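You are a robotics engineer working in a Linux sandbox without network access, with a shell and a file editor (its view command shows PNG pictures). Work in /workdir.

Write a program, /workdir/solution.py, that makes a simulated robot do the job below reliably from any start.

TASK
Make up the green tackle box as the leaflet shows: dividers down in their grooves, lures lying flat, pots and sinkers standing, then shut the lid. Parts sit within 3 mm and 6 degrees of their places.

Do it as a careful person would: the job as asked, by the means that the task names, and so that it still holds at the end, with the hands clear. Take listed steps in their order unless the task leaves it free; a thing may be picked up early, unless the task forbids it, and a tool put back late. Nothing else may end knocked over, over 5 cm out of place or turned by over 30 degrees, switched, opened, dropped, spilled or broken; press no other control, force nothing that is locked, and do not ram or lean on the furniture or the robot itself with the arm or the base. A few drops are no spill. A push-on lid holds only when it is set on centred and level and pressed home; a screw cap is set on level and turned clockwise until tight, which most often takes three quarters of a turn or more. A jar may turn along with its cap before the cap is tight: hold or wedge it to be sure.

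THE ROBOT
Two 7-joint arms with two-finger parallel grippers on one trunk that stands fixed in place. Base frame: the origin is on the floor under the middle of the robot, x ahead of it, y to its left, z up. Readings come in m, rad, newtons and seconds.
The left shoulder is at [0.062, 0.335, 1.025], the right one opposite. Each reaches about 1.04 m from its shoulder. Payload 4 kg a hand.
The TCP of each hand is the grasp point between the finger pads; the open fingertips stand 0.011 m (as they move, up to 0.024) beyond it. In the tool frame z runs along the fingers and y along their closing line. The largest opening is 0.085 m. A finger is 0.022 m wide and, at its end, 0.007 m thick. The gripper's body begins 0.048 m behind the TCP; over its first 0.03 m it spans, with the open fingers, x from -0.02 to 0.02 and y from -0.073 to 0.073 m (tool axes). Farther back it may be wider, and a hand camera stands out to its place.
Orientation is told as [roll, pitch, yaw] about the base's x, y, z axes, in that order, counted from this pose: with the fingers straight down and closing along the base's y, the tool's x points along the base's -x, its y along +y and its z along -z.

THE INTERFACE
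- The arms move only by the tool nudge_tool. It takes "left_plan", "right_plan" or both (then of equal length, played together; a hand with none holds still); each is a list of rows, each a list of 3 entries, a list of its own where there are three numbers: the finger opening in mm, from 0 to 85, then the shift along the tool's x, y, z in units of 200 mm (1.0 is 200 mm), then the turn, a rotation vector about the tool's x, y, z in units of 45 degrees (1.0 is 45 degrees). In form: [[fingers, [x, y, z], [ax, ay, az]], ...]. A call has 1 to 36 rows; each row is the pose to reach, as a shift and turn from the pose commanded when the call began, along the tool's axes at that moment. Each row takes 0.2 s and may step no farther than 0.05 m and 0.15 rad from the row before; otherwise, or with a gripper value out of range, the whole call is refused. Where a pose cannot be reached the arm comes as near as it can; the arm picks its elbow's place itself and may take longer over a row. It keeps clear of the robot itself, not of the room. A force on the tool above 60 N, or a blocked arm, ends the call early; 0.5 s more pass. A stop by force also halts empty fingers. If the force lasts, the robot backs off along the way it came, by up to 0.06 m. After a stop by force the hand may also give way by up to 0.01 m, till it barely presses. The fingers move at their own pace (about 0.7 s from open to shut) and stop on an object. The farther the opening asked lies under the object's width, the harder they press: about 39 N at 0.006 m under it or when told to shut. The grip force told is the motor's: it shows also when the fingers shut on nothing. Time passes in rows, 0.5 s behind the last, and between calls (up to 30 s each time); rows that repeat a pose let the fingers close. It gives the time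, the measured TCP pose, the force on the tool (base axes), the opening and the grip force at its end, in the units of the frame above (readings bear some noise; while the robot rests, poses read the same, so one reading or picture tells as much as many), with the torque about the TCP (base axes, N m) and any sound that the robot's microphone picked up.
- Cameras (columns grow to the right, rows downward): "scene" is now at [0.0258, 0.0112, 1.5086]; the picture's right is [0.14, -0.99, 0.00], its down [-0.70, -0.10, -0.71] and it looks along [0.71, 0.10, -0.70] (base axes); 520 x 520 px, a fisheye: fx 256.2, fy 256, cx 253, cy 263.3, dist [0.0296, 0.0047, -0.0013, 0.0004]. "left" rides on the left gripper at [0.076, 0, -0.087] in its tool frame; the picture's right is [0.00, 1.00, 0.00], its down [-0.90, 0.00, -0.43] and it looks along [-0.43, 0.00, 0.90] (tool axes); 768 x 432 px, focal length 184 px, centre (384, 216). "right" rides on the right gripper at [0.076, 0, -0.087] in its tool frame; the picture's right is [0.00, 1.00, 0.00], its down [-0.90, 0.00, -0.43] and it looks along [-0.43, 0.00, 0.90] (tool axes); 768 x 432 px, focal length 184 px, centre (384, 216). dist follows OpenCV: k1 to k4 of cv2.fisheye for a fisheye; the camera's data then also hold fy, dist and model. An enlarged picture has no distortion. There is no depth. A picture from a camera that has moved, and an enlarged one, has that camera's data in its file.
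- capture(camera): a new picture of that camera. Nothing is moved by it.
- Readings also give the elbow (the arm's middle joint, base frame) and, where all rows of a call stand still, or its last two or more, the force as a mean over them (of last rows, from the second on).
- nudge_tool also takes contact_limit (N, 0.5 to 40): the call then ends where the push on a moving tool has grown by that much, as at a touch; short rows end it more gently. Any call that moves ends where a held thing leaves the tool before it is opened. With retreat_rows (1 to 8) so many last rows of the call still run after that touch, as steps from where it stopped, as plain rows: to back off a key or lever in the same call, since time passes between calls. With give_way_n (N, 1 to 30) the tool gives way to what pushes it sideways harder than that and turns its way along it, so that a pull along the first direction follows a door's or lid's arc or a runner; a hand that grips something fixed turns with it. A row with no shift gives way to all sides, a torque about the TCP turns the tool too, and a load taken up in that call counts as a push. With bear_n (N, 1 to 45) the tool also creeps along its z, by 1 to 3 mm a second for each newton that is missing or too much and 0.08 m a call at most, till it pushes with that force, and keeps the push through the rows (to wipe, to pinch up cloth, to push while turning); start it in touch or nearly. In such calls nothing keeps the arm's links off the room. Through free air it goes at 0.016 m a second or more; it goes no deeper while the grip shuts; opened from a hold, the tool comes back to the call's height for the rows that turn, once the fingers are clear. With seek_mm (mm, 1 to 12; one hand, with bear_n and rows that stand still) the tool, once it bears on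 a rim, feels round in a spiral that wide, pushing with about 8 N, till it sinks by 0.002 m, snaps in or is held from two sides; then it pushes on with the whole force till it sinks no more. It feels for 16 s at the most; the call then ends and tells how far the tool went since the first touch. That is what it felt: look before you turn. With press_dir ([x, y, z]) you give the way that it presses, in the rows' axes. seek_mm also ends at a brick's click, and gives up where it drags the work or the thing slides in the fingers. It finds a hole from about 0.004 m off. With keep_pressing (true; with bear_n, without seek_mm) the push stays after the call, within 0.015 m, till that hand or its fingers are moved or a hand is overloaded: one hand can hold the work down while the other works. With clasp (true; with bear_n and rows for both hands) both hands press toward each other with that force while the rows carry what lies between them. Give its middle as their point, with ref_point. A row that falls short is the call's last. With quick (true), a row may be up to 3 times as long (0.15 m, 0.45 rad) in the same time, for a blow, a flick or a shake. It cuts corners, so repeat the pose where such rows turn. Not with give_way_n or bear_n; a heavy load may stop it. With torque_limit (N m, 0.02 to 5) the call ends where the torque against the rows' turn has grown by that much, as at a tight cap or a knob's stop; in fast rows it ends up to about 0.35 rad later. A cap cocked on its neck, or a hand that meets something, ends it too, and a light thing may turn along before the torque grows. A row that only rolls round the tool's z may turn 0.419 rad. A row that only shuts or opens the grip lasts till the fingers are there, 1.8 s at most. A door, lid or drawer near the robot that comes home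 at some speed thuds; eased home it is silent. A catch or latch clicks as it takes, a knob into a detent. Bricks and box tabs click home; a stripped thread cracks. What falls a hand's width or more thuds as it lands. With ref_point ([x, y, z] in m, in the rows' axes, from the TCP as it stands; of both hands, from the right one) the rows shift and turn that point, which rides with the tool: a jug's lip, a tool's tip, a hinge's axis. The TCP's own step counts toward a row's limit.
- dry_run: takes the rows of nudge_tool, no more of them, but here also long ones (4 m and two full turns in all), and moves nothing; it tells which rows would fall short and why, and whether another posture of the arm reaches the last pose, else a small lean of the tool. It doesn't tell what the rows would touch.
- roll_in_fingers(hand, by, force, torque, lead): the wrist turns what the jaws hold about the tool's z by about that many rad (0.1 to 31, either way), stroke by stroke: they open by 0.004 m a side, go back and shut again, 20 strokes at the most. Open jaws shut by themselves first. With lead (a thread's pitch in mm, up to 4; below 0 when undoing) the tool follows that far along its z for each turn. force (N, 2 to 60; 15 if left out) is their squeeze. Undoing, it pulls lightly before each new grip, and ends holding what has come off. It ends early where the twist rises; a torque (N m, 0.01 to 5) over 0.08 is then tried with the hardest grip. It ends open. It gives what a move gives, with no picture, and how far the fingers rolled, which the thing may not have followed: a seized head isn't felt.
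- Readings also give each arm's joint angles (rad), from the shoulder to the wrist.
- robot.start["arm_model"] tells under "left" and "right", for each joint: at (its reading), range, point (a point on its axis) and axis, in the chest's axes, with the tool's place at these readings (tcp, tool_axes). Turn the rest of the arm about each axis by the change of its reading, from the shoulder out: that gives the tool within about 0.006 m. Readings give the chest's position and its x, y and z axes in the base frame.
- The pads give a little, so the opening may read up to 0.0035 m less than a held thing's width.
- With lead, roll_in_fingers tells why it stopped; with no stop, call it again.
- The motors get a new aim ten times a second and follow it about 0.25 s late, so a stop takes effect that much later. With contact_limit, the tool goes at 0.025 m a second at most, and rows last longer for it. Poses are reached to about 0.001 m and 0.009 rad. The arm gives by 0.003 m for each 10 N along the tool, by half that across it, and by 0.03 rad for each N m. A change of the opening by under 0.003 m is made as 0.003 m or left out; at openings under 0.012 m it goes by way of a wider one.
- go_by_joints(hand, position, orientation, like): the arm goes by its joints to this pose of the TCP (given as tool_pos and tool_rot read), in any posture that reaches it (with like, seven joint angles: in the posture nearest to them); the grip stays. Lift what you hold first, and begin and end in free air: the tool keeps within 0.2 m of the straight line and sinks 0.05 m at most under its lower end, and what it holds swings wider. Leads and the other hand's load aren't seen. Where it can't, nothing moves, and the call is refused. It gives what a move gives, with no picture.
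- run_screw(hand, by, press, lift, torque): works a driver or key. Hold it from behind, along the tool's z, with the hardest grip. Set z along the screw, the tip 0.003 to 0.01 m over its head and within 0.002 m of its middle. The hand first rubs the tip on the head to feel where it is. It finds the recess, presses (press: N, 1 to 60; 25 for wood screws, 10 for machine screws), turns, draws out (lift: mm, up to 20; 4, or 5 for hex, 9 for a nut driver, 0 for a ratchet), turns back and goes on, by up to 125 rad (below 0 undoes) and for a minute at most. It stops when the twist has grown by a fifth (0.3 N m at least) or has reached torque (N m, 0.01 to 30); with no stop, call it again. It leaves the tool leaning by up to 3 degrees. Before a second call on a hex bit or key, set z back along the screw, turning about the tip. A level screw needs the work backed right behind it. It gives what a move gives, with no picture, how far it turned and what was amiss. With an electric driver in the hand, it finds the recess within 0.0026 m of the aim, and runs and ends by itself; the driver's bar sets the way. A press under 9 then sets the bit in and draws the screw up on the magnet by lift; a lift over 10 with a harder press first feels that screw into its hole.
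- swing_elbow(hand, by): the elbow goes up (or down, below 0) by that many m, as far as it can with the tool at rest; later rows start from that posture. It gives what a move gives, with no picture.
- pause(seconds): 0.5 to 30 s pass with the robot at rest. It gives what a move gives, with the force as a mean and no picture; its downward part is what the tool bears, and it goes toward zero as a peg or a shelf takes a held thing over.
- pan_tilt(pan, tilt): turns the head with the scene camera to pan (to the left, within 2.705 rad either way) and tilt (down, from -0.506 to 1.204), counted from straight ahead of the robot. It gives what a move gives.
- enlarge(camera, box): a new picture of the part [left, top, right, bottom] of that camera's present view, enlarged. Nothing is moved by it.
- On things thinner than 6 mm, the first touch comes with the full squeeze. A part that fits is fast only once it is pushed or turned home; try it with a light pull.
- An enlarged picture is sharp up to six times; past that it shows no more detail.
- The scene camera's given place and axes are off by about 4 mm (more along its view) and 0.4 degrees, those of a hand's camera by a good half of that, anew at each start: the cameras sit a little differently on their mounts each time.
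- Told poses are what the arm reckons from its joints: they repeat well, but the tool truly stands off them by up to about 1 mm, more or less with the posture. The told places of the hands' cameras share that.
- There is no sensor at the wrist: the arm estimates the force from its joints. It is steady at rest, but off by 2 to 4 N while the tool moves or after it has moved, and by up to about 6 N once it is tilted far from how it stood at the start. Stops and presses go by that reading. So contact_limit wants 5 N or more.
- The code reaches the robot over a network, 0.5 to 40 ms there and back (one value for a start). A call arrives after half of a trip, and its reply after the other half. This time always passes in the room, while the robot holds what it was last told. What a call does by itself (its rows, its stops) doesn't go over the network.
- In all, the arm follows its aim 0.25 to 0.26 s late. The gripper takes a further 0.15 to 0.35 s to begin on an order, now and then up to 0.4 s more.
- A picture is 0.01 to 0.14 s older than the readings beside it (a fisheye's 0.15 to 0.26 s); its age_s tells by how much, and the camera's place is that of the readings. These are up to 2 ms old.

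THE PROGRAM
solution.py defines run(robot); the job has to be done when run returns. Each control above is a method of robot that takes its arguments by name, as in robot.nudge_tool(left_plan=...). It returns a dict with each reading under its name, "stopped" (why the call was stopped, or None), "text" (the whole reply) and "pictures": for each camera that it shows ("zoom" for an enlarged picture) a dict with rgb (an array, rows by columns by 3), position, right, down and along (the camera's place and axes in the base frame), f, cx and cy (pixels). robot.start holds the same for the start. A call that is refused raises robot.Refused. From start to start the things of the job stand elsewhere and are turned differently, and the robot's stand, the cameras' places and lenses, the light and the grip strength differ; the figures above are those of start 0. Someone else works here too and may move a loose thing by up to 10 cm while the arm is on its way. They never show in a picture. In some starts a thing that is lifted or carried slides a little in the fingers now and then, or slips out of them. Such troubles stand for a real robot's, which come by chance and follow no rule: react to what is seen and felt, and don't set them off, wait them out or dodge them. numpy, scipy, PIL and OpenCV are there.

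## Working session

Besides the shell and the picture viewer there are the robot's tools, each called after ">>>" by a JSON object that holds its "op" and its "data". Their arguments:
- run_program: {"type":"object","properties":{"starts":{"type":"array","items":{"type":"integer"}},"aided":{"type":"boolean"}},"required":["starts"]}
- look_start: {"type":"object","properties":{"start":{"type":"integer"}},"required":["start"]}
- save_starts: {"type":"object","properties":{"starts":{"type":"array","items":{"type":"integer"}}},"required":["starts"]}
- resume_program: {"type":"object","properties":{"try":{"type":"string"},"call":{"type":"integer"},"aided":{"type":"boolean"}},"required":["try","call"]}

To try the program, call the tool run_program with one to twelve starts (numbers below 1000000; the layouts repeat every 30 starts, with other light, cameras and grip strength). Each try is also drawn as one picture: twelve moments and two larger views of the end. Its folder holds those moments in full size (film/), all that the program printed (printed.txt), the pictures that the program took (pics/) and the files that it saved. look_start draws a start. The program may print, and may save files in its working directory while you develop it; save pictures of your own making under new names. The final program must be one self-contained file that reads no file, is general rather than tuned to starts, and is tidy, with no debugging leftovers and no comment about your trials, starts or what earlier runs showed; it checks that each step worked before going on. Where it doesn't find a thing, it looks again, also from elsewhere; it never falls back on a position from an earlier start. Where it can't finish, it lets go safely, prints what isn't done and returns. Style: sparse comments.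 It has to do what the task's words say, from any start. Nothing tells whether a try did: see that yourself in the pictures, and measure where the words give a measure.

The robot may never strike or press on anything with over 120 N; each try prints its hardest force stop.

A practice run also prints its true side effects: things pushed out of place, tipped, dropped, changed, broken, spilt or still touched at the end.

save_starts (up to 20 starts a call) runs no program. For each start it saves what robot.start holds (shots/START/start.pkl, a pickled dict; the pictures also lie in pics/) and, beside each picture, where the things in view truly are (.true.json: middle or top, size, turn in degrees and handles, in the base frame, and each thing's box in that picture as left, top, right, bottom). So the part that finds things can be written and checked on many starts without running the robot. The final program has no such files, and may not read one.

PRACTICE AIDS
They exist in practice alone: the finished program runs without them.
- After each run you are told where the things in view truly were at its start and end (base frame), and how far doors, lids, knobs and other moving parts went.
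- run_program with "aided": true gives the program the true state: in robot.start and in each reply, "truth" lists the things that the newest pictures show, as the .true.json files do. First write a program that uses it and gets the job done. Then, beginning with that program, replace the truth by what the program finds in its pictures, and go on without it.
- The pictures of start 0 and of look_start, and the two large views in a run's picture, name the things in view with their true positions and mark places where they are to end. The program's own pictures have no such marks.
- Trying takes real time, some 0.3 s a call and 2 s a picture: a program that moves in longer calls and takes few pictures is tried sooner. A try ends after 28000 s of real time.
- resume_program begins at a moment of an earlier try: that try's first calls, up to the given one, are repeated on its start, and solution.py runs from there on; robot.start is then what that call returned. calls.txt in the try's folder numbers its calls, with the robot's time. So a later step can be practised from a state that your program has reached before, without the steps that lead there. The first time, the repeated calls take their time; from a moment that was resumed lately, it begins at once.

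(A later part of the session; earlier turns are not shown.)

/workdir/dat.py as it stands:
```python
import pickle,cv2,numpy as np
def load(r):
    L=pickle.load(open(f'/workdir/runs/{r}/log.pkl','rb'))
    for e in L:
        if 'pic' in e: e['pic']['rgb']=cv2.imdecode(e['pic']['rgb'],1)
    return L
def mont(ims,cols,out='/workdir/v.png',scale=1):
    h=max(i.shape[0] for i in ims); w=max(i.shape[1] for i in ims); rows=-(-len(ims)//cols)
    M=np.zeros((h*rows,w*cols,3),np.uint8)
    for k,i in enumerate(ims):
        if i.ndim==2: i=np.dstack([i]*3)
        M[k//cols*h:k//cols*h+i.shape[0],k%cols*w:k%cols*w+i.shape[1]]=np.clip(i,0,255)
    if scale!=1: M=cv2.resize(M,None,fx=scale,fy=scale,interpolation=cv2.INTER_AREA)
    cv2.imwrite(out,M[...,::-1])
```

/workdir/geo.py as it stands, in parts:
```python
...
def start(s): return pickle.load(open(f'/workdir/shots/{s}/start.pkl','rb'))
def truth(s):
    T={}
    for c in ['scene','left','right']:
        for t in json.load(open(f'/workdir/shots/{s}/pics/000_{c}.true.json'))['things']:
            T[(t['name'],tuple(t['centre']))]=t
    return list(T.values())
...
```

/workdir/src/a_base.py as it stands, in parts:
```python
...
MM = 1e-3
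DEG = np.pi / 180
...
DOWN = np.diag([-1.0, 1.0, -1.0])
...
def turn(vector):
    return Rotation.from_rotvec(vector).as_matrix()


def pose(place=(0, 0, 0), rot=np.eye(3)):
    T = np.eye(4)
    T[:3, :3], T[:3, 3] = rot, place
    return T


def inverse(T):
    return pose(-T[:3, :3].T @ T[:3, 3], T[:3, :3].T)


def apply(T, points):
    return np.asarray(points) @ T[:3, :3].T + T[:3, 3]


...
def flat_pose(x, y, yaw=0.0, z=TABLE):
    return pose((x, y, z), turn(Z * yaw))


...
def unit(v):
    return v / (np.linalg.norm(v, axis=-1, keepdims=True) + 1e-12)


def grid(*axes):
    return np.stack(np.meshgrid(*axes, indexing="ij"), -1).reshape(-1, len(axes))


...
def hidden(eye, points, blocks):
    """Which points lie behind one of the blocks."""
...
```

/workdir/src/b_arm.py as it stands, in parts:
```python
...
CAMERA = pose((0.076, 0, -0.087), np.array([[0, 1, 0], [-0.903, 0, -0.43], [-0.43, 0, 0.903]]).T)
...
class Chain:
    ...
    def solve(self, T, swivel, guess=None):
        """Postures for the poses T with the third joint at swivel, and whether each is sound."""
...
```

>>> {"op": "run_program", "data": {"starts": [2,4,6,11,13,15,17,23,25,26], "aided": true}}

```text
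start 2: the program ran to its end; ended at 12 s after 16 calls; force stops 0; side effects: none; picture: runs/013_start2/film.png
truly, at the start (base frame, m): green tackle box middle [0.656, 0.035, 0.757], turned 32.0 degrees; box divider middle [0.463, 0.284, 0.761], turned -88.0 degrees; box divider middle [0.464, 0.25, 0.761], turned -88.0 degrees; box divider middle [0.465, 0.216, 0.761], turned -88.0 degrees; box divider middle [0.466, 0.182, 0.761], turned -88.0 degrees; box divider middle [0.468, 0.148, 0.761], turned -88.0 degrees; box divider middle [0.469, 0.114, 0.761], turned -88.0 degrees; green minnow lure middle [0.581, 0.288, 0.748], turned -71.0 degrees; white popper lure middle [0.668, 0.398, 0.748], turned -78.0 degrees; orange crank lure middle [0.514, 0.379, 0.748], turned 11.0 degrees; yellow shot pot middle [0.729, -0.177, 0.753], turned -101.0 degrees; blue swivel pot middle [0.599, -0.144, 0.753], turned -121.0 degrees; red bead pot middle [0.738, -0.372, 0.753], turned 35.0 degrees; bell sinker middle [0.537, -0.193, 0.753], turned -71.0 degrees; bell sinker middle [0.492, -0.187, 0.753], turned -102.0 degrees; bell sinker middle [0.765, -0.326, 0.753], turned 90.0 degrees
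truly, at the end (base frame, m): green tackle box middle [0.656, 0.035, 0.757], turned 32.0 degrees; box divider middle [0.463, 0.284, 0.761], turned -88.0 degrees; box divider middle [0.464, 0.25, 0.761], turned -88.0 degrees; box divider middle [0.465, 0.216, 0.761], turned -88.0 degrees; box divider middle [0.466, 0.182, 0.761], turned -88.0 degrees; box divider middle [0.468, 0.148, 0.761], turned -88.0 degrees; box divider middle [0.469, 0.114, 0.761], turned -88.0 degrees; green minnow lure middle [0.581, 0.288, 0.748], turned -71.0 degrees; white popper lure middle [0.668, 0.398, 0.748], turned -78.0 degrees; orange crank lure middle [0.514, 0.379, 0.748], turned 11.0 degrees; yellow shot pot middle [0.729, -0.177, 0.753], turned -101.0 degrees; blue swivel pot middle [0.599, -0.144, 0.753], turned -121.0 degrees; red bead pot middle [0.738, -0.372, 0.753], turned 35.0 degrees; bell sinker middle [0.537, -0.193, 0.753], turned -71.0 degrees; bell sinker middle [0.492, -0.187, 0.753], turned -102.0 degrees; bell sinker middle [0.765, -0.326, 0.753], turned 90.0 degrees

start 4: the program ran to its end; ended at 11 s after 16 calls; force stops 0; side effects: none; picture: runs/013_start4/film.png
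truly, at the start (base frame, m): green tackle box middle [0.381, 0.009, 0.757], turned -71.0 degrees; box divider middle [0.372, 0.383, 0.761], turned -90.0 degrees; box divider middle [0.372, 0.349, 0.761], turned -90.0 degrees; box divider middle [0.372, 0.315, 0.761], turned -90.0 degrees; box divider middle [0.372, 0.281, 0.761], turned -90.0 degrees; box divider middle [0.372, 0.247, 0.761], turned -90.0 degrees; box divider middle [0.372, 0.213, 0.761], turned -90.0 degrees; green minnow lure middle [0.435, 0.231, 0.748], turned 102.0 degrees; white popper lure middle [0.295, 0.34, 0.748], turned 53.0 degrees; orange crank lure middle [0.525, 0.023, 0.748], turned 113.0 degrees; yellow shot pot middle [0.358, -0.381, 0.753], turned -92.0 degrees; blue swivel pot middle [0.542, 0.151, 0.753], turned -153.0 degrees; red bead pot middle [0.634, -0.101, 0.753], turned -64.0 degrees; bell sinker middle [0.54, -0.168, 0.753], turned 93.0 degrees; bell sinker middle [0.441, -0.379, 0.753], turned 111.0 degrees; bell sinker middle [0.473, -0.299, 0.753], turned 154.0 degrees
truly, at the end (base frame, m): green tackle box middle [0.381, 0.009, 0.757], turned -71.0 degrees; box divider middle [0.372, 0.383, 0.761], turned -90.0 degrees; box divider middle [0.372, 0.349, 0.761], turned -90.0 degrees; box divider middle [0.372, 0.315, 0.761], turned -90.0 degrees; box divider middle [0.372, 0.281, 0.761], turned -90.0 degrees; box divider middle [0.372, 0.247, 0.761], turned -90.0 degrees; box divider middle [0.372, 0.213, 0.761], turned -90.0 degrees; green minnow lure middle [0.435, 0.231, 0.748], turned 102.0 degrees; white popper lure middle [0.295, 0.34, 0.748], turned 53.0 degrees; orange crank lure middle [0.525, 0.023, 0.748], turned 113.0 degrees; yellow shot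 pot middle [0.358, -0.381, 0.753], turned -92.0 degrees; blue swivel pot middle [0.542, 0.151, 0.753], turned -153.0 degrees; red bead pot middle [0.634, -0.101, 0.753], turned -64.0 degrees; bell sinker middle [0.54, -0.168, 0.753], turned 93.0 degrees; bell sinker middle [0.441, -0.379, 0.753], turned 111.0 degrees; bell sinker middle [0.473, -0.299, 0.753], turned 154.0 degrees

start 6: the program ran to its end; ended at 11 s after 16 calls; force stops 0; side effects: none; picture: runs/013_start6/film.png
truly, at the start (base frame, m): green tackle box middle [0.444, -0.05, 0.757], turned -173.0 degrees; box divider middle [0.32, 0.363, 0.761], turned -91.0 degrees; box divider middle [0.319, 0.329, 0.761], turned -91.0 degrees; box divider middle [0.319, 0.295, 0.761], turned -91.0 degrees; box divider middle [0.318, 0.261, 0.761], turned -91.0 degrees; box divider middle [0.317, 0.227, 0.761], turned -91.0 degrees; box divider middle [0.317, 0.193, 0.761], turned -91.0 degrees; green minnow lure middle [0.412, 0.143, 0.748], turned -132.0 degrees; white popper lure middle [0.491, 0.332, 0.748], turned 38.0 degrees; orange crank lure middle [0.48, 0.145, 0.748], turned -94.0 degrees; yellow shot pot middle [0.624, -0.162, 0.753], turned 148.0 degrees; blue swivel pot middle [0.258, -0.006, 0.753], turned 141.0 degrees; red bead pot middle [0.369, -0.249, 0.753], turned -30.0 degrees; bell sinker middle [0.557, -0.346, 0.753], turned -21.0 degrees; bell sinker middle [0.335, -0.17, 0.753], turned -174.0 degrees; bell sinker middle [0.491, -0.15, 0.753], turned 30.0 degrees
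truly, at the end (base frame, m): green tackle box middle [0.444, -0.05, 0.757], turned -173.0 degrees; box divider middle [0.32, 0.363, 0.761], turned -91.0 degrees; box divider middle [0.319, 0.329, 0.761], turned -91.0 degrees; box divider middle [0.319, 0.295, 0.761], turned -91.0 degrees; box divider middle [0.318, 0.261, 0.761], turned -91.0 degrees; box divider middle [0.317, 0.227, 0.761], turned -91.0 degrees; box divider middle [0.317, 0.193, 0.761], turned -91.0 degrees; green minnow lure middle [0.412, 0.143, 0.748], turned -132.0 degrees; white popper lure middle [0.491, 0.332, 0.748], turned 38.0 degrees; orange crank lure middle [0.48, 0.145, 0.748], turned -94.0 degrees; yellow shot pot middle [0.624, -0.162, 0.753], turned 148.0 degrees; blue swivel pot middle [0.258, -0.006, 0.753], turned 141.0 degrees; red bead pot middle [0.369, -0.249, 0.753], turned -30.0 degrees; bell sinker middle [0.557, -0.346, 0.753], turned -21.0 degrees; bell sinker middle [0.335, -0.17, 0.753], turned -174.0 degrees; bell sinker middle [0.491, -0.15, 0.753], turned 30.0 degrees

start 11: the program ran to its end; ended at 11 s after 16 calls; force stops 0; side effects: none; picture: runs/013_start11/film.png
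truly, at the start (base frame, m): green tackle box middle [0.609, 0.071, 0.757], turned 128.0 degrees; box divider middle [0.449, 0.439, 0.761], turned -90.0 degrees; box divider middle [0.449, 0.405, 0.761], turned -90.0 degrees; box divider middle [0.449, 0.371, 0.761], turned -90.0 degrees; box divider middle [0.45, 0.337, 0.761], turned -90.0 degrees; box divider middle [0.45, 0.303, 0.761], turned -90.0 degrees; box divider middle [0.45, 0.269, 0.761], turned -90.0 degrees; green minnow lure middle [0.594, 0.454, 0.748], turned 27.0 degrees; white popper lure middle [0.597, 0.286, 0.748], turned 76.0 degrees; orange crank lure middle [0.681, 0.3, 0.748], turned -78.0 degrees; yellow shot pot middle [0.822, -0.015, 0.753], turned 19.0 degrees; blue swivel pot middle [0.439, -0.211, 0.753], turned -48.0 degrees; red bead pot middle [0.427, -0.116, 0.753], turned 6.0 degrees; bell sinker middle [0.568, -0.142, 0.753], turned 139.0 degrees; bell sinker middle [0.688, -0.118, 0.753], turned -101.0 degrees; bell sinker middle [0.452, -0.274, 0.753], turned -142.0 degrees
truly, at the end (base frame, m): green tackle box middle [0.609, 0.071, 0.757], turned 128.0 degrees; box divider middle [0.449, 0.439, 0.761], turned -90.0 degrees; box divider middle [0.449, 0.405, 0.761], turned -90.0 degrees; box divider middle [0.449, 0.371, 0.761], turned -90.0 degrees; box divider middle [0.45, 0.337, 0.761], turned -90.0 degrees; box divider middle [0.45, 0.303, 0.761], turned -90.0 degrees; box divider middle [0.45, 0.269, 0.761], turned -90.0 degrees; green minnow lure middle [0.594, 0.454, 0.748], turned 27.0 degrees; white popper lure middle [0.597, 0.286, 0.748], turned 76.0 degrees; orange crank lure middle [0.681, 0.3, 0.748], turned -78.0 degrees; yellow shot pot middle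 [0.822, -0.015, 0.753], turned 19.0 degrees; blue swivel pot middle [0.439, -0.211, 0.753], turned -48.0 degrees; red bead pot middle [0.427, -0.116, 0.753], turned 6.0 degrees; bell sinker middle [0.568, -0.142, 0.753], turned 139.0 degrees; bell sinker middle [0.688, -0.118, 0.753], turned -101.0 degrees; bell sinker middle [0.452, -0.274, 0.753], turned -142.0 degrees

start 13: the program ran to its end; ended at 11 s after 16 calls; force stops 0; side effects: none; picture: runs/013_start13/film.png
truly, at the start (base frame, m): green tackle box middle [0.519, 0.038, 0.757], turned -24.0 degrees; box divider middle [0.419, 0.411, 0.761], turned -83.0 degrees; box divider middle [0.423, 0.377, 0.761], turned -83.0 degrees; box divider middle [0.427, 0.344, 0.761], turned -83.0 degrees; box divider middle [0.431, 0.31, 0.761], turned -83.0 degrees; box divider middle [0.436, 0.276, 0.761], turned -83.0 degrees; box divider middle [0.44, 0.242, 0.761], turned -83.0 degrees; green minnow lure middle [0.698, 0.194, 0.748], turned -3.0 degrees; white popper lure middle [0.612, 0.26, 0.748], turned -179.0 degrees; orange crank lure middle [0.625, 0.422, 0.748], turned 44.0 degrees; yellow shot pot middle [0.688, -0.343, 0.753], turned -124.0 degrees; blue swivel pot middle [0.544, -0.213, 0.753], turned 47.0 degrees; red bead pot middle [0.67, -0.124, 0.753], turned 88.0 degrees; bell sinker middle [0.615, -0.098, 0.753], turned 24.0 degrees; bell sinker middle [0.775, -0.161, 0.753], turned 50.0 degrees; bell sinker middle [0.794, -0.036, 0.753], turned -109.0 degrees
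truly, at the end (base frame, m): green tackle box middle [0.519, 0.038, 0.757], turned -24.0 degrees; box divider middle [0.419, 0.411, 0.761], turned -83.0 degrees; box divider middle [0.423, 0.377, 0.761], turned -83.0 degrees; box divider middle [0.427, 0.344, 0.761], turned -83.0 degrees; box divider middle [0.431, 0.31, 0.761], turned -83.0 degrees; box divider middle [0.436, 0.276, 0.761], turned -83.0 degrees; box divider middle [0.44, 0.242, 0.761], turned -83.0 degrees; green minnow lure middle [0.698, 0.194, 0.748], turned -3.0 degrees; white popper lure middle [0.612, 0.26, 0.748], turned -179.0 degrees; orange crank lure middle [0.625, 0.422, 0.748], turned 44.0 degrees; yellow shot pot middle [0.688, -0.343, 0.753], turned -124.0 degrees; blue swivel pot middle [0.544, -0.213, 0.753], turned 47.0 degrees; red bead pot middle [0.67, -0.124, 0.753], turned 88.0 degrees; bell sinker middle [0.615, -0.098, 0.753], turned 24.0 degrees; bell sinker middle [0.775, -0.161, 0.753], turned 50.0 degrees; bell sinker middle [0.794, -0.036, 0.753], turned -109.0 degrees

start 15: the program ran to its end; ended at 12 s after 16 calls; force stops 0; side effects: none; picture: runs/013_start15/film.png
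truly, at the start (base frame, m): green tackle box middle [0.36, -0.029, 0.757], turned -178.0 degrees; box divider middle [0.404, 0.365, 0.761], turned -111.0 degrees; box divider middle [0.391, 0.333, 0.761], turned -111.0 degrees; box divider middle [0.379, 0.302, 0.761], turned -111.0 degrees; box divider middle [0.367, 0.27, 0.761], turned -111.0 degrees; box divider middle [0.354, 0.238, 0.761], turned -111.0 degrees; box divider middle [0.342, 0.207, 0.761], turned -111.0 degrees; green minnow lure middle [0.421, 0.087, 0.748], turned -18.0 degrees; white popper lure middle [0.569, 0.33, 0.748], turned -84.0 degrees; orange crank lure middle [0.333, 0.131, 0.748], turned 1.0 degrees; yellow shot pot middle [0.437, -0.174, 0.753], turned 136.0 degrees; blue swivel pot middle [0.557, -0.225, 0.753], turned -63.0 degrees; red bead pot middle [0.507, -0.319, 0.753], turned 84.0 degrees; bell sinker middle [0.266, 0.172, 0.753], turned -153.0 degrees; bell sinker middle [0.513, -0.183, 0.753], turned 91.0 degrees; bell sinker middle [0.442, -0.285, 0.753], turned 94.0 degrees
truly, at the end (base frame, m): green tackle box middle [0.36, -0.029, 0.757], turned -178.0 degrees; box divider middle [0.404, 0.365, 0.761], turned -111.0 degrees; box divider middle [0.391, 0.333, 0.761], turned -111.0 degrees; box divider middle [0.379, 0.302, 0.761], turned -111.0 degrees; box divider middle [0.367, 0.27, 0.761], turned -111.0 degrees; box divider middle [0.354, 0.238, 0.761], turned -111.0 degrees; box divider middle [0.342, 0.207, 0.761], turned -111.0 degrees; green minnow lure middle [0.421, 0.087, 0.748], turned -18.0 degrees; white popper lure middle [0.569, 0.33, 0.748], turned -84.0 degrees; orange crank lure middle [0.333, 0.131, 0.748], turned 1.0 degrees; yellow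 shot pot middle [0.437, -0.174, 0.753], turned 136.0 degrees; blue swivel pot middle [0.557, -0.225, 0.753], turned -63.0 degrees; red bead pot middle [0.507, -0.319, 0.753], turned 84.0 degrees; bell sinker middle [0.266, 0.172, 0.753], turned -153.0 degrees; bell sinker middle [0.513, -0.183, 0.753], turned 91.0 degrees; bell sinker middle [0.442, -0.285, 0.753], turned 94.0 degrees

start 17: the program ran to its end; ended at 9 s after 16 calls; force stops 0; side effects: none; picture: runs/013_start17/film.png
truly, at the start (base frame, m): green tackle box middle [0.551, 0.071, 0.757], turned -170.0 degrees; box divider middle [0.491, 0.506, 0.761], turned -78.0 degrees; box divider middle [0.498, 0.473, 0.761], turned -78.0 degrees; box divider middle [0.505, 0.44, 0.761], turned -78.0 degrees; box divider middle [0.513, 0.407, 0.761], turned -78.0 degrees; box divider middle [0.52, 0.374, 0.761], turned -78.0 degrees; box divider middle [0.527, 0.34, 0.761], turned -78.0 degrees; green minnow lure middle [0.553, 0.253, 0.748], turned -148.0 degrees; white popper lure middle [0.713, 0.225, 0.748], turned -96.0 degrees; orange crank lure middle [0.421, 0.203, 0.748], turned -155.0 degrees; yellow shot pot middle [0.619, -0.184, 0.753], turned 64.0 degrees; blue swivel pot middle [0.537, -0.358, 0.753], turned -134.0 degrees; red bead pot middle [0.619, -0.276, 0.753], turned -161.0 degrees; bell sinker middle [0.738, -0.009, 0.753], turned 157.0 degrees; bell sinker middle [0.6, -0.093, 0.753], turned -171.0 degrees; bell sinker middle [0.827, -0.126, 0.753], turned -70.0 degrees
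truly, at the end (base frame, m): green tackle box middle [0.551, 0.071, 0.757], turned -170.0 degrees; box divider middle [0.491, 0.506, 0.761], turned -78.0 degrees; box divider middle [0.498, 0.473, 0.761], turned -78.0 degrees; box divider middle [0.505, 0.44, 0.761], turned -78.0 degrees; box divider middle [0.513, 0.407, 0.761], turned -78.0 degrees; box divider middle [0.52, 0.374, 0.761], turned -78.0 degrees; box divider middle [0.527, 0.34, 0.761], turned -78.0 degrees; green minnow lure middle [0.553, 0.253, 0.748], turned -148.0 degrees; white popper lure middle [0.713, 0.225, 0.748], turned -96.0 degrees; orange crank lure middle [0.421, 0.203, 0.748], turned -155.0 degrees; yellow shot pot middle [0.619, -0.184, 0.753], turned 64.0 degrees; blue swivel pot middle [0.537, -0.358, 0.753], turned -134.0 degrees; red bead pot middle [0.619, -0.276, 0.753], turned -161.0 degrees; bell sinker middle [0.738, -0.009, 0.753], turned 157.0 degrees; bell sinker middle [0.6, -0.093, 0.753], turned -171.0 degrees; bell sinker middle [0.827, -0.126, 0.753], turned -70.0 degrees

start 23: the program ran to its end; ended at 12 s after 16 calls; force stops 0; side effects: none; picture: runs/013_start23/film.png
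truly, at the start (base frame, m): green tackle box middle [0.457, 0.016, 0.757], turned -76.0 degrees; box divider middle [0.332, 0.356, 0.761], turned -99.0 degrees; box divider middle [0.326, 0.323, 0.761], turned -99.0 degrees; box divider middle [0.321, 0.289, 0.761], turned -99.0 degrees; box divider middle [0.316, 0.256, 0.761], turned -99.0 degrees; box divider middle [0.311, 0.222, 0.761], turned -99.0 degrees; box divider middle [0.306, 0.188, 0.761], turned -99.0 degrees; green minnow lure middle [0.236, 0.253, 0.748], turned -88.0 degrees; white popper lure middle [0.498, 0.206, 0.748], turned 35.0 degrees; orange crank lure middle [0.302, 0.432, 0.748], turned 167.0 degrees; yellow shot pot middle [0.541, -0.251, 0.753], turned -79.0 degrees; blue swivel pot middle [0.28, -0.203, 0.753], turned 143.0 degrees; red bead pot middle [0.368, -0.409, 0.753], turned 146.0 degrees; bell sinker middle [0.334, -0.161, 0.753], turned -132.0 degrees; bell sinker middle [0.341, -0.086, 0.753], turned 32.0 degrees; bell sinker middle [0.485, -0.296, 0.753], turned 117.0 degrees
truly, at the end (base frame, m): green tackle box middle [0.457, 0.016, 0.757], turned -76.0 degrees; box divider middle [0.332, 0.356, 0.761], turned -99.0 degrees; box divider middle [0.326, 0.323, 0.761], turned -99.0 degrees; box divider middle [0.321, 0.289, 0.761], turned -99.0 degrees; box divider middle [0.316, 0.256, 0.761], turned -99.0 degrees; box divider middle [0.311, 0.222, 0.761], turned -99.0 degrees; box divider middle [0.306, 0.188, 0.761], turned -99.0 degrees; green minnow lure middle [0.236, 0.253, 0.748], turned -88.0 degrees; white popper lure middle [0.498, 0.206, 0.748], turned 35.0 degrees; orange crank lure middle [0.302, 0.432, 0.748], turned 167.0 degrees; yellow shot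 pot middle [0.541, -0.251, 0.753], turned -79.0 degrees; blue swivel pot middle [0.28, -0.203, 0.753], turned 143.0 degrees; red bead pot middle [0.368, -0.409, 0.753], turned 146.0 degrees; bell sinker middle [0.334, -0.161, 0.753], turned -132.0 degrees; bell sinker middle [0.341, -0.086, 0.753], turned 32.0 degrees; bell sinker middle [0.485, -0.296, 0.753], turned 117.0 degrees

start 25: the program ran to its end; ended at 11 s after 16 calls; force stops 0; side effects: none; picture: runs/013_start25/film.png
truly, at the start (base frame, m): green tackle box middle [0.363, 0.109, 0.757], turned -16.0 degrees; box divider middle [0.343, 0.431, 0.761], turned -105.0 degrees; box divider middle [0.334, 0.399, 0.761], turned -105.0 degrees; box divider middle [0.325, 0.366, 0.761], turned -105.0 degrees; box divider middle [0.316, 0.333, 0.761], turned -105.0 degrees; box divider middle [0.307, 0.3, 0.761], turned -105.0 degrees; box divider middle [0.299, 0.267, 0.761], turned -105.0 degrees; green minnow lure middle [0.475, 0.294, 0.748], turned -111.0 degrees; white popper lure middle [0.554, 0.139, 0.748], turned -101.0 degrees; orange crank lure middle [0.55, 0.296, 0.748], turned 48.0 degrees; yellow shot pot middle [0.439, -0.054, 0.753], turned -139.0 degrees; blue swivel pot middle [0.533, -0.001, 0.753], turned -140.0 degrees; red bead pot middle [0.323, -0.264, 0.753], turned -132.0 degrees; bell sinker middle [0.313, -0.025, 0.753], turned -118.0 degrees; bell sinker middle [0.428, -0.272, 0.753], turned 0.0 degrees; bell sinker middle [0.444, -0.108, 0.753], turned -91.0 degrees
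truly, at the end (base frame, m): green tackle box middle [0.363, 0.109, 0.757], turned -16.0 degrees; box divider middle [0.343, 0.431, 0.761], turned -105.0 degrees; box divider middle [0.334, 0.399, 0.761], turned -105.0 degrees; box divider middle [0.325, 0.366, 0.761], turned -105.0 degrees; box divider middle [0.316, 0.333, 0.761], turned -105.0 degrees; box divider middle [0.307, 0.3, 0.761], turned -105.0 degrees; box divider middle [0.299, 0.267, 0.761], turned -105.0 degrees; green minnow lure middle [0.475, 0.294, 0.748], turned -111.0 degrees; white popper lure middle [0.554, 0.139, 0.748], turned -101.0 degrees; orange crank lure middle [0.55, 0.296, 0.748], turned 48.0 degrees; yellow shot pot middle [0.439, -0.054, 0.753], turned -139.0 degrees; blue swivel pot middle [0.533, -0.001, 0.753], turned -140.0 degrees; red bead pot middle [0.323, -0.264, 0.753], turned -132.0 degrees; bell sinker middle [0.313, -0.025, 0.753], turned -118.0 degrees; bell sinker middle [0.428, -0.272, 0.753], turned 0.0 degrees; bell sinker middle [0.444, -0.108, 0.753], turned -91.0 degrees

start 26: the program ran to its end; ended at 12 s after 16 calls; force stops 0; side effects: none; picture: runs/013_start26/film.png
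truly, at the start (base frame, m): green tackle box middle [0.649, -0.089, 0.757], turned 167.0 degrees; box divider middle [0.526, 0.3, 0.761], turned -112.0 degrees; box divider middle [0.514, 0.269, 0.761], turned -112.0 degrees; box divider middle [0.501, 0.237, 0.761], turned -112.0 degrees; box divider middle [0.488, 0.206, 0.761], turned -112.0 degrees; box divider middle [0.475, 0.174, 0.761], turned -112.0 degrees; box divider middle [0.463, 0.143, 0.761], turned -112.0 degrees; green minnow lure middle [0.616, 0.11, 0.748], turned 146.0 degrees; white popper lure middle [0.65, 0.411, 0.748], turned 163.0 degrees; orange crank lure middle [0.689, 0.225, 0.748], turned -162.0 degrees; yellow shot pot middle [0.442, -0.076, 0.753], turned 170.0 degrees; blue swivel pot middle [0.697, -0.218, 0.753], turned -119.0 degrees; red bead pot middle [0.521, -0.314, 0.753], turned 79.0 degrees; bell sinker middle [0.461, -0.136, 0.753], turned 63.0 degrees; bell sinker middle [0.582, -0.25, 0.753], turned -39.0 degrees; bell sinker middle [0.697, -0.328, 0.753], turned 76.0 degrees
truly, at the end (base frame, m): green tackle box middle [0.649, -0.089, 0.757], turned 167.0 degrees; box divider middle [0.526, 0.3, 0.761], turned -112.0 degrees; box divider middle [0.514, 0.269, 0.761], turned -112.0 degrees; box divider middle [0.501, 0.237, 0.761], turned -112.0 degrees; box divider middle [0.488, 0.206, 0.761], turned -112.0 degrees; box divider middle [0.475, 0.174, 0.761], turned -112.0 degrees; box divider middle [0.463, 0.143, 0.761], turned -112.0 degrees; green minnow lure middle [0.616, 0.11, 0.748], turned 146.0 degrees; white popper lure middle [0.65, 0.411, 0.748], turned 163.0 degrees; orange crank lure middle [0.689, 0.225, 0.748], turned -162.0 degrees;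 yellow shot pot middle [0.442, -0.076, 0.753], turned 170.0 degrees; blue swivel pot middle [0.697, -0.218, 0.753], turned -119.0 degrees; red bead pot middle [0.521, -0.314, 0.753], turned 79.0 degrees; bell sinker middle [0.461, -0.136, 0.753], turned 63.0 degrees; bell sinker middle [0.582, -0.25, 0.753], turned -39.0 degrees; bell sinker middle [0.697, -0.328, 0.753], turned 76.0 degrees
```

```bash
cd /workdir
cat > src/c_see.py <<'E'


# ---------------------------------------------------------------- pictures

class View:
    """A picture without distortion, and the camera that took it."""

    def __init__(self, picture, camera=None):
        self.rgb = picture["rgb"]
        self.f, self.centre = picture["f"], np.array([picture["cx"], picture["cy"]]) - 0.5
        if camera is None:
            camera = pose(picture["position"], np.array([picture[k] for k in ("right", "down", "along")]).T)
        self.camera = camera
        self.log = cv2.GaussianBlur(np.log(self.rgb.astype(np.float32) + 12), (0, 0), 0.8)

    @property
    def eye(self):
        return self.camera[:3, 3]

    def project(self, points):
        local = (points - self.eye) @ self.camera[:3, :3]
        return self.centre + self.f * local[..., :2] / np.maximum(local[..., 2:], 1e-3)

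    def inside(self, pixels, border=2):
        return ((pixels > border) & (pixels < np.array(self.rgb.shape[1::-1]) - 1 - border)).all(-1)

    def sample(self, pixels):
        return cv2.remap(self.log, pixels.astype(np.float32), None, cv2.INTER_LINEAR,
                         borderMode=cv2.BORDER_REPLICATE)


class Map:
    """Pictures laid out flat on a level plane, in logarithmic colours; rows run along x."""

    STEP = 1.25 * MM

    def __init__(self, views, z, low=(0.12, -0.62), high=(1.0, 0.70)):
        self.low, self.z = np.array(low), z
        xs, ys = (np.arange(a, b, self.STEP) for a, b in zip(low, high))
        self.points = grid(xs, ys, [z]).reshape(len(xs), len(ys), 3)
        self.log = np.zeros(self.points.shape, np.float32)
        total = np.zeros(self.points.shape[:2], np.float32)
        for view in views:
            pixels = view.project(self.points)
            edge = np.minimum(pixels, np.array(view.rgb.shape[1::-1]) - 1 - pixels).min(2)
            weight = np.clip(edge / 30, 0, 1) ** 2
            self.log += view.sample(pixels) * weight[..., None]
            total += weight
        self.seen = total > 0.005
        self.log /= np.maximum(total, 1e-6)[..., None]

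    def place(self, index):
        return self.low + np.asarray(index) * self.STEP

    def index(self, place):
        return (np.asarray(place)[..., :2] - self.low) / self.STEP
E
cat > t1.py <<'E'
import sys,glob,os
exec(open('/workdir/src/a_base.py').read()+open('/workdir/src/b_arm.py').read()+open('/workdir/src/c_see.py').read())
from dat import *
runs=sorted(os.path.basename(r) for r in glob.glob('runs/01[23]_*'))
ims=[]
for r in runs:
    L=load(r); V=[View(e['pic']) for e in L if e['tag']=='tile']
    m=Map(V,0.74); 
    g=np.median(m.log[300:450,300:700].reshape(-1,3),0); print(r,np.exp(g).round())
    ims.append((np.exp(m.log-g)*100-12)[::-1,::-1])
mont(ims[:9],3,scale=0.6)
E
python t1.py
```

```text
012_start0 [143. 158. 149.]
012_start19 [132. 136. 128.]
013_start11 [140. 147. 128.]
013_start13 [145. 147. 131.]
013_start15 [137. 139. 134.]
013_start17 [137. 151. 129.]
013_start2 [116. 124. 114.]
013_start23 [141. 146. 136.]
013_start25 [140. 144. 143.]
013_start26 [152. 150. 136.]
013_start4 [115. 131. 129.]
013_start6 [123. 128. 116.]
```

View /workdir/v.png

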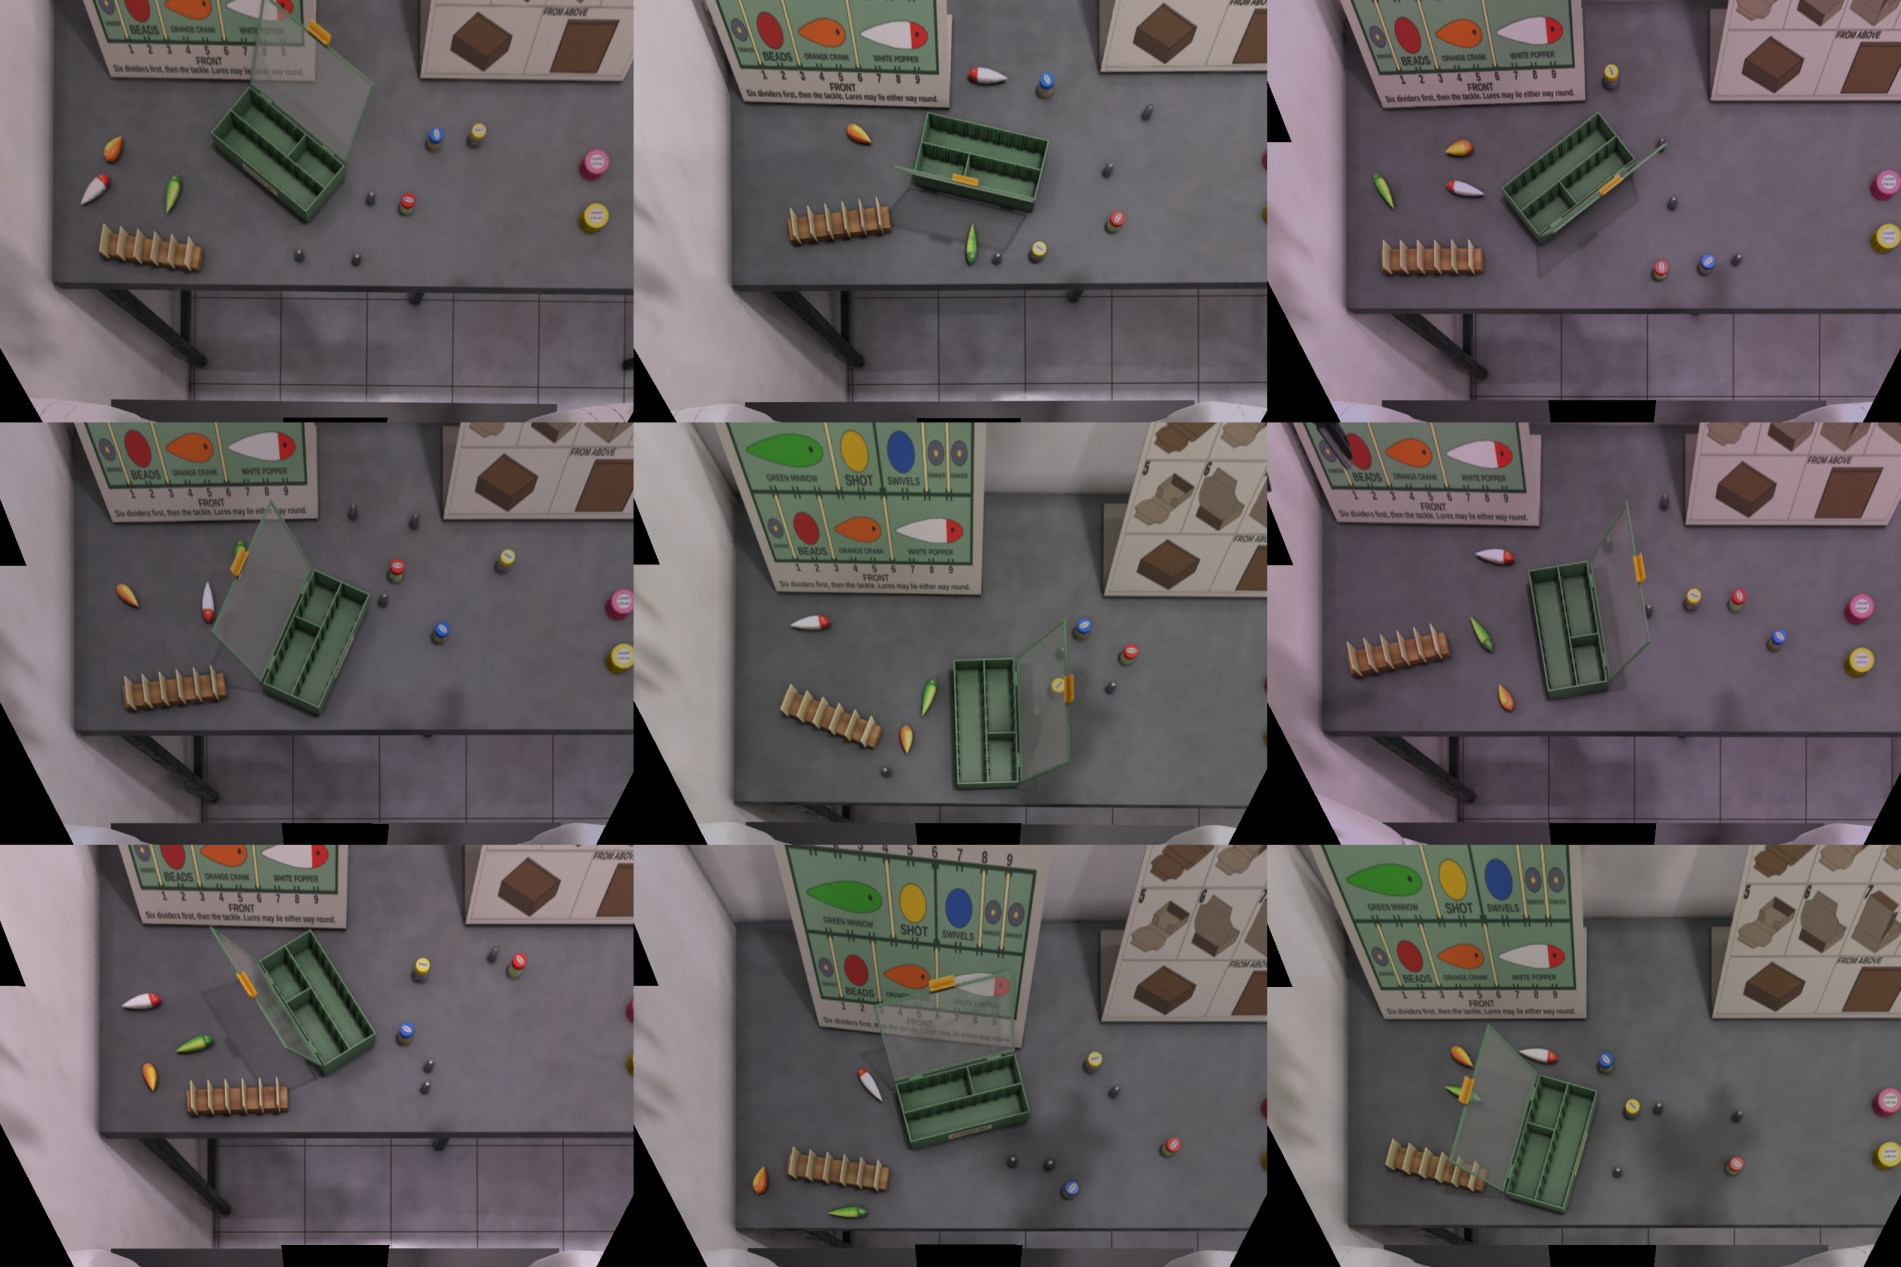

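```bash
cd /workdir && cat >> src/c_see.py <<'E'


def outline(T, shape, view, blockers=None, spacing=5.0):
    """Visible points on the outlines of a shape's convex pieces, their outward normals and cues."""
    found = []
    for cloud, cue in shape:
        points = apply(T, cloud)
        pixels = view.project(points)
        ring = cv2.convexHull(pixels.astype(np.float32), returnPoints=False)[:, 0]
        ring = np.append(ring, ring[0])
        sides = np.diff(pixels[ring], axis=0)
        length = np.concatenate([[0], np.cumsum(np.linalg.norm(sides, axis=1))])
        count = int(np.clip(length[-1] / spacing, 16, 120))
        at = np.interp((np.arange(count) + 0.5) / count * length[-1], length, np.arange(len(ring)))
        k, part = np.minimum(at.astype(int), len(sides) - 1), at[:, None] % 1
        found.append(np.hstack([points[ring[k]] * (1 - part) + points[ring[k + 1]] * part,
                                unit(sides[k, ::-1] * [1, -1]), np.tile(cue, (count, 1))]))
    found = np.vstack(found)
    found = found[view.inside(view.project(found[:, :3]))]
    if blockers is not None and len(found):
        found = found[~hidden(view.eye, found[:, :3], blockers)]
    return found[:, :3], found[:, 3:5], found[:, 5:]


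def edge_profiles(T, shape, views, moves, blockers, span):
    """Edge strength across the outline, and how far each move carries each outline point (pixels)."""
    parts = []
    for view in views:
        points, normals, cues = outline(T, shape, view, blockers)
        pixels = view.project(points)
        steps = moves[:, None, :3] + np.cross(moves[:, None, 3:], points - T[:3, 3])
        J = ((view.project(points + 1e-3 * steps) - pixels) * normals).sum(2).T * 1e3
        parts.append((view, pixels, normals, cues, J))
    J = np.vstack([part[4] for part in parts])
    if len(J) < 8:
        return None, None
    half = int(min(np.linalg.norm(J, axis=1).max() * span * 1.3, 150)) + 6
    across = np.arange(-half - 1, half + 2)
    strengths = []
    for view, pixels, normals, cues, _ in parts:
        if len(pixels):
            colours = view.sample(pixels[:, None] + normals[:, None] * across[:, None])
            drop = colours[:, :-2] - colours[:, 2:]
            strengths.append(np.where(cues.any(1)[:, None], (drop * cues[:, None]).sum(2), np.abs(drop).mean(2)))
    return np.vstack(strengths), J


def fit(T, shape, views, moves, blockers=None):
    """Moves T, within about one of each of the moves, until the shape lies on edges in the views.

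    A move is a shift and a turn about T's origin. Returns the pose and the share of its outline seen.
    """
    moves, random = np.array(moves, float), np.random.default_rng(0)
    total = np.zeros(len(moves))
    for span in (1.0, 0.25, 0, 0, 0):
        strength, J = edge_profiles(T, shape, views, moves, blockers, span)
        if strength is None:
            return T, 0.0
        half, rows = strength.shape[1] // 2, np.arange(len(J))
        crest = strength >= ndimage.maximum_filter1d(strength, 3)
        score = np.maximum(strength - 0.015, 0) * crest
        score = score / (score + 0.04)
        if span:
            best, radius = np.zeros((1, len(moves))), span
            pace = np.median(np.linalg.norm(J, axis=1))
            while radius == span or radius * pace > 1.5:
                near = ndimage.maximum_filter1d(score, 2 * int(max(1, radius * pace / 7)) + 1)
                tries = best[random.integers(len(best), size=1500)]
                tries = np.vstack([best, tries + radius * random.uniform(-1, 1, tries.shape)])
                columns = np.clip(np.rint(tries @ J.T).astype(int) + half, 0, 2 * half)
                value = near[rows, columns].mean(1) - 0.01 * ((total + tries) ** 2).sum(1)
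                best, radius = tries[np.argsort(-value)[:12]], radius / 2.5
            step = best[0]
        else:
            at = half - 3 + np.argmax(score[:, half - 3:half + 4] * np.hanning(13)[3:10], axis=1)
            before, here, after = (strength[rows, at + k] for k in (-1, 0, 1))
            miss = at - half + np.clip((after - before) / np.maximum(4 * here - 2 * before - 2 * after, 1e-6), -0.5, 0.5)
            weight = score[rows, at] / (1 + (miss / 1.2) ** 2)
            step = np.linalg.solve((J.T * weight) @ J + 4 * np.eye(len(moves)), (J.T * weight) @ miss - 4 * total)
        total += step
        twist = step @ moves
        T = pose(T[:3, 3] + twist[:3], turn(twist[3:]) @ T[:3, :3])
    return T, float((score[rows, at] / (1 + (miss / 2.5) ** 4)).mean())


def shifts(size, *directions):
    return [np.concatenate([d * size, np.zeros(3)]) for d in directions]


def turns(size, *axes):
    return [np.concatenate([np.zeros(3), a * size]) for a in axes]
E
cat > src/bb_things.py <<'E'


# ---------------------------------------------------------------- the things (sizes in mm)

ANY, BRIGHT, GREEN = np.zeros(3), np.ones(3) / 3, np.array([-0.5, 1.0, 0.0])
FLOOR, RIM = 4.0, 34.0
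HINGE = np.array([0, 62.5, 34.5]) * MM


def corners(x, y, z):
    return np.unique(grid(np.atleast_1d(x), np.atleast_1d(y), np.atleast_1d(z)), axis=0) * MM


WALLS = [((-123, 123), (-60.5, -57.5)), ((-123, 123), (57.5, 60.5)), ((-120, 120), (-1.5, 1.5)),
         ((-123, -120), (-57.5, 57.5)), ((120, 123), (-57.5, 57.5)), ((22.5, 25.5), (1.5, 57.5))]
BOX_SHAPE = [(corners(x, y, RIM), GREEN) for x, y in WALLS]
E
cat > t0.py <<'E'
import sys,glob,os,time
for p in sorted(glob.glob('/workdir/src/[a-z]*.py')): exec(compile(open(p).read(),p,'exec'))
from dat import *
import geo
def draw(view,items,blockers=None,im=None,k=1):
    im=cv2.resize(view.rgb,None,fx=k,fy=k,interpolation=cv2.INTER_CUBIC) if im is None else im
    for T,shape in items:
        P,N,_=outline(T,shape,view,blockers)
        for u in (view.project(P)+0.5)*k-0.5: cv2.circle(im,(int(u[0]*16),int(u[1]*16)),14,(255,0,255),-1,cv2.LINE_AA,4)
    return im
def crop(view,im,P,k=1,pad=20):
    u=view.project(np.array(P).reshape(-1,3))*k; a=np.maximum(u.min(0)-pad,0).astype(int); b=(u.max(0)+pad).astype(int)
    return im[a[1]:b[1],a[0]:b[0]]
def tbox(truth):
    t=[t for t in truth if 'tackle' in t['name']][0]; return flat_pose(*t['centre'][:2],t['yaw']*DEG)
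def diff(T,T0):
    D=inverse(T0)@T; return np.r_[D[:3,3]/MM,Rotation.from_matrix(D[:3,:3]).as_rotvec()/DEG].round(2)
np.set_printoptions(suppress=True,linewidth=200)
E
cat > t1.py <<'E'
from t0 import *
L=pickle.load(open('runs/005_start1/log.pkl','rb')); T0=tbox(geo.truth(1))
ims=[]
for i in (0,1,2,3,4,5,6,7,8,9,10):
    v=View(L[i]); t=time.time()
    T,q=fit(T0,BOX_SHAPE,[v],shifts(10*MM,X,Y)+shifts(3*MM,Z)+turns(4*DEG,Z))
    print(i,round(v.f),diff(T,T0),round(q,2),round(time.time()-t,2))
    if i in(2,4,6,8): ims.append(draw(v,[(T,BOX_SHAPE)]))
mont(ims,2)
E
python t1.py
```

```text
0 986 [0. 0. 0. 0. 0. 0.] 0.0 0.0
1 184 [ 2.56 -0.58 -0.11  0.    0.    0.03] 0.78 0.05
2 551 [ 2.65 -0.43 -0.31  0.    0.   -0.04] 0.78 0.03
3 1101 [-0.   -0.41 -0.91  0.    0.   -0.01] 0.74 0.01
4 1101 [-0.   -0.43 -0.66  0.    0.   -0.02] 0.78 0.01
5 1101 [-0.   -0.4  -0.62  0.    0.   -0.02] 0.7 0.01
6 551 [ 2.5  -0.55  0.06  0.    0.   -0.06] 0.71 0.05
7 184 [ 2.31 -0.68  0.09  0.    0.   -0.08] 0.59 0.06
8 551 [ 2.35 -0.81  0.23  0.    0.   -0.07] 0.61 0.03
9 1101 [-0.01 -9.92 -1.61  0.    0.   -0.04] 0.48 0.01
10 1101 [ 2.07 -1.23  0.58  0.    0.   -0.09] 0.22 0.03
```

View /workdir/v.png

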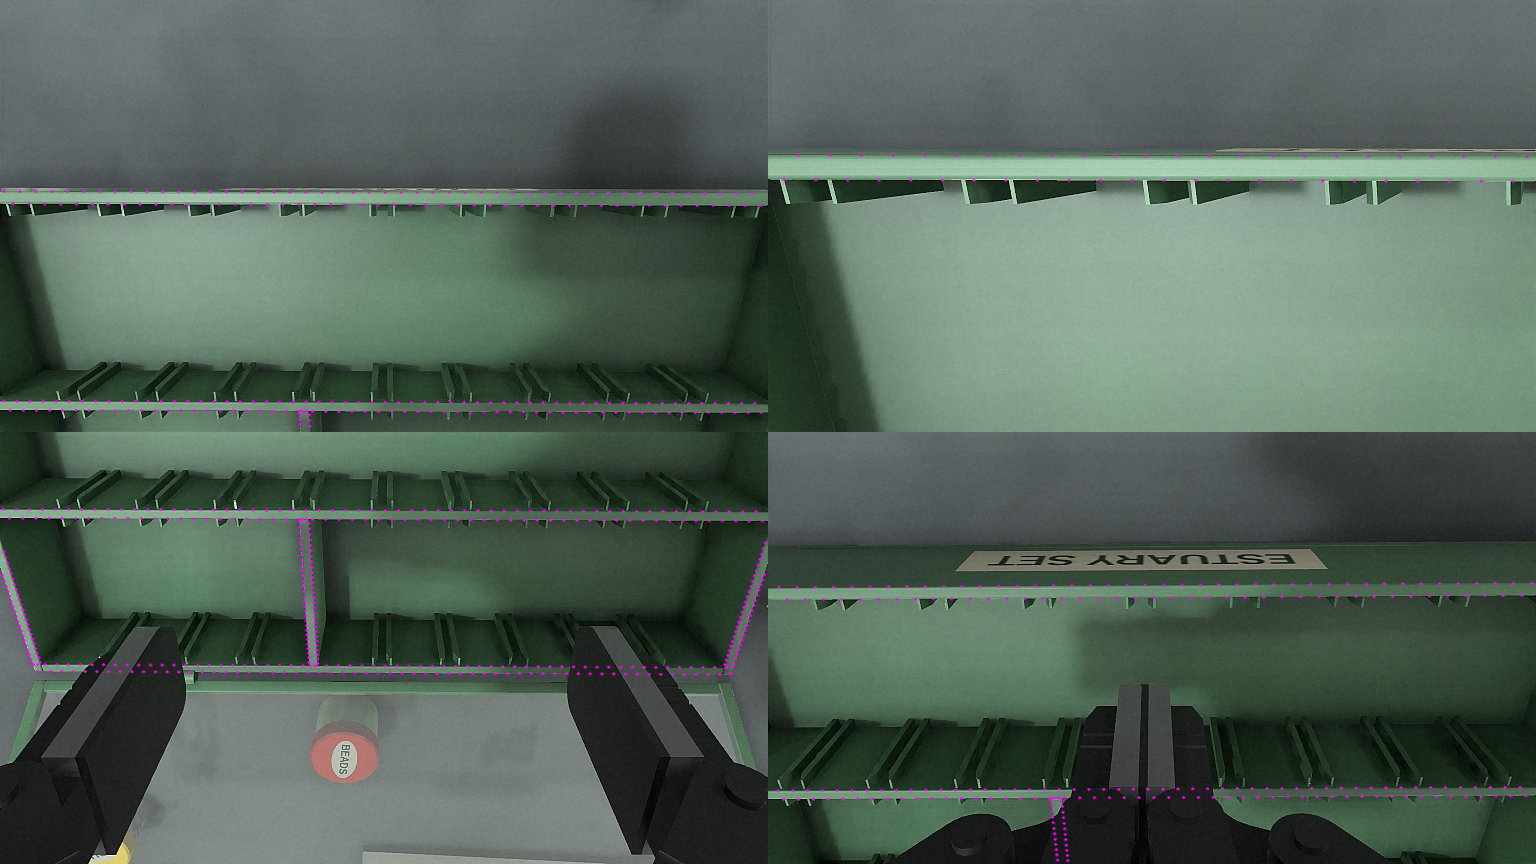

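```bash
cd /workdir && cat >> t0.py <<'E'
def toolpose(read,h): return pose(read[h+'_tool_pos'],Rotation.from_euler('xyz',read[h+'_tool_rot']).as_matrix()@DOWN)
def rectify(view,T,us,vs,k=10,step=2):
    # plane z=0 of T, mm grid
    U=np.arange(us[0],us[1],1/k); V=np.arange(vs[0],vs[1],1/k)
    P=apply(T,grid(V,U,[0])[:,[1,0,2]]*MM).reshape(len(V),len(U),3)
    im=cv2.remap(view.rgb,view.project(P).astype(np.float32),None,cv2.INTER_CUBIC)
    im=(255*(im/255.)**0.6).astype(np.uint8)
    for u in range(int(np.ceil(us[0]/step))*step,us[1],step):
        for v in range(int(np.ceil(vs[0]/step))*step,vs[1],step):
            cv2.circle(im,(int((u-us[0])*k),int((v-vs[0])*k)),1 if (u%10 or v%10) else 3,(255,0,0),-1)
    for u in range(int(np.ceil(us[0]/10))*10,us[1],10): cv2.putText(im,str(u),(int((u-us[0])*k),12),0,0.45,(0,0,255),1)
    for v in range(int(np.ceil(vs[0]/10))*10,vs[1],10): cv2.putText(im,str(v),(0,int((v-vs[0])*k)),0,0.45,(0,0,255),1)
    return im
E
cat > t1.py <<'E'
from t0 import *
runs=sorted(os.path.basename(r) for r in glob.glob('runs/01[23]_*'))
L=load('012_start19')
for e in L[7:]:
    h=e['tag'].split()[1]; v=View(e['pic']); Tt=toolpose(e['read'],h); print(e['read'][h+'_width'],diff(inverse(Tt)@v.camera,CAMERA),(inverse(Tt)@v.camera)[:3].round(4).tolist())
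e=L[9]; v=View(e['pic']); Tt=toolpose(e['read'],'left')
ims=[rectify(v,Tt@pose((x*MM,0,0),np.array([Y,-Z,-X]).T),(-32,32),(-30,22),k=12) for x in (11,7.5)]
mont(ims,2)
E
python t1.py
```

```text
0.0853 [-0.81 -0.15  1.01 -0.07  0.16 -0.09] [[0.0025, -0.9023, -0.431, 0.0757], [1.0, 0.0016, 0.0028, -0.0008], [-0.0019, -0.4309, 0.9024, -0.086]]
0.0853 [ 0.4   1.79 -0.3   0.06 -0.05 -0.09] [[0.0011, -0.9034, -0.429, 0.0745], [1.0, 0.0016, -0.0009, 0.0004], [0.0015, -0.4289, 0.9033, -0.088]]
0.0199 [-0.81 -0.15  1.01 -0.07  0.16 -0.09] [[0.0025, -0.9023, -0.431, 0.0757], [1.0, 0.0016, 0.0028, -0.0008], [-0.0018, -0.4309, 0.9024, -0.086]]
0.0204 [ 0.4   1.79 -0.3   0.06 -0.05 -0.09] [[0.0011, -0.9034, -0.429, 0.0745], [1.0, 0.0016, -0.0009, 0.0004], [0.0015, -0.4289, 0.9033, -0.088]]
```

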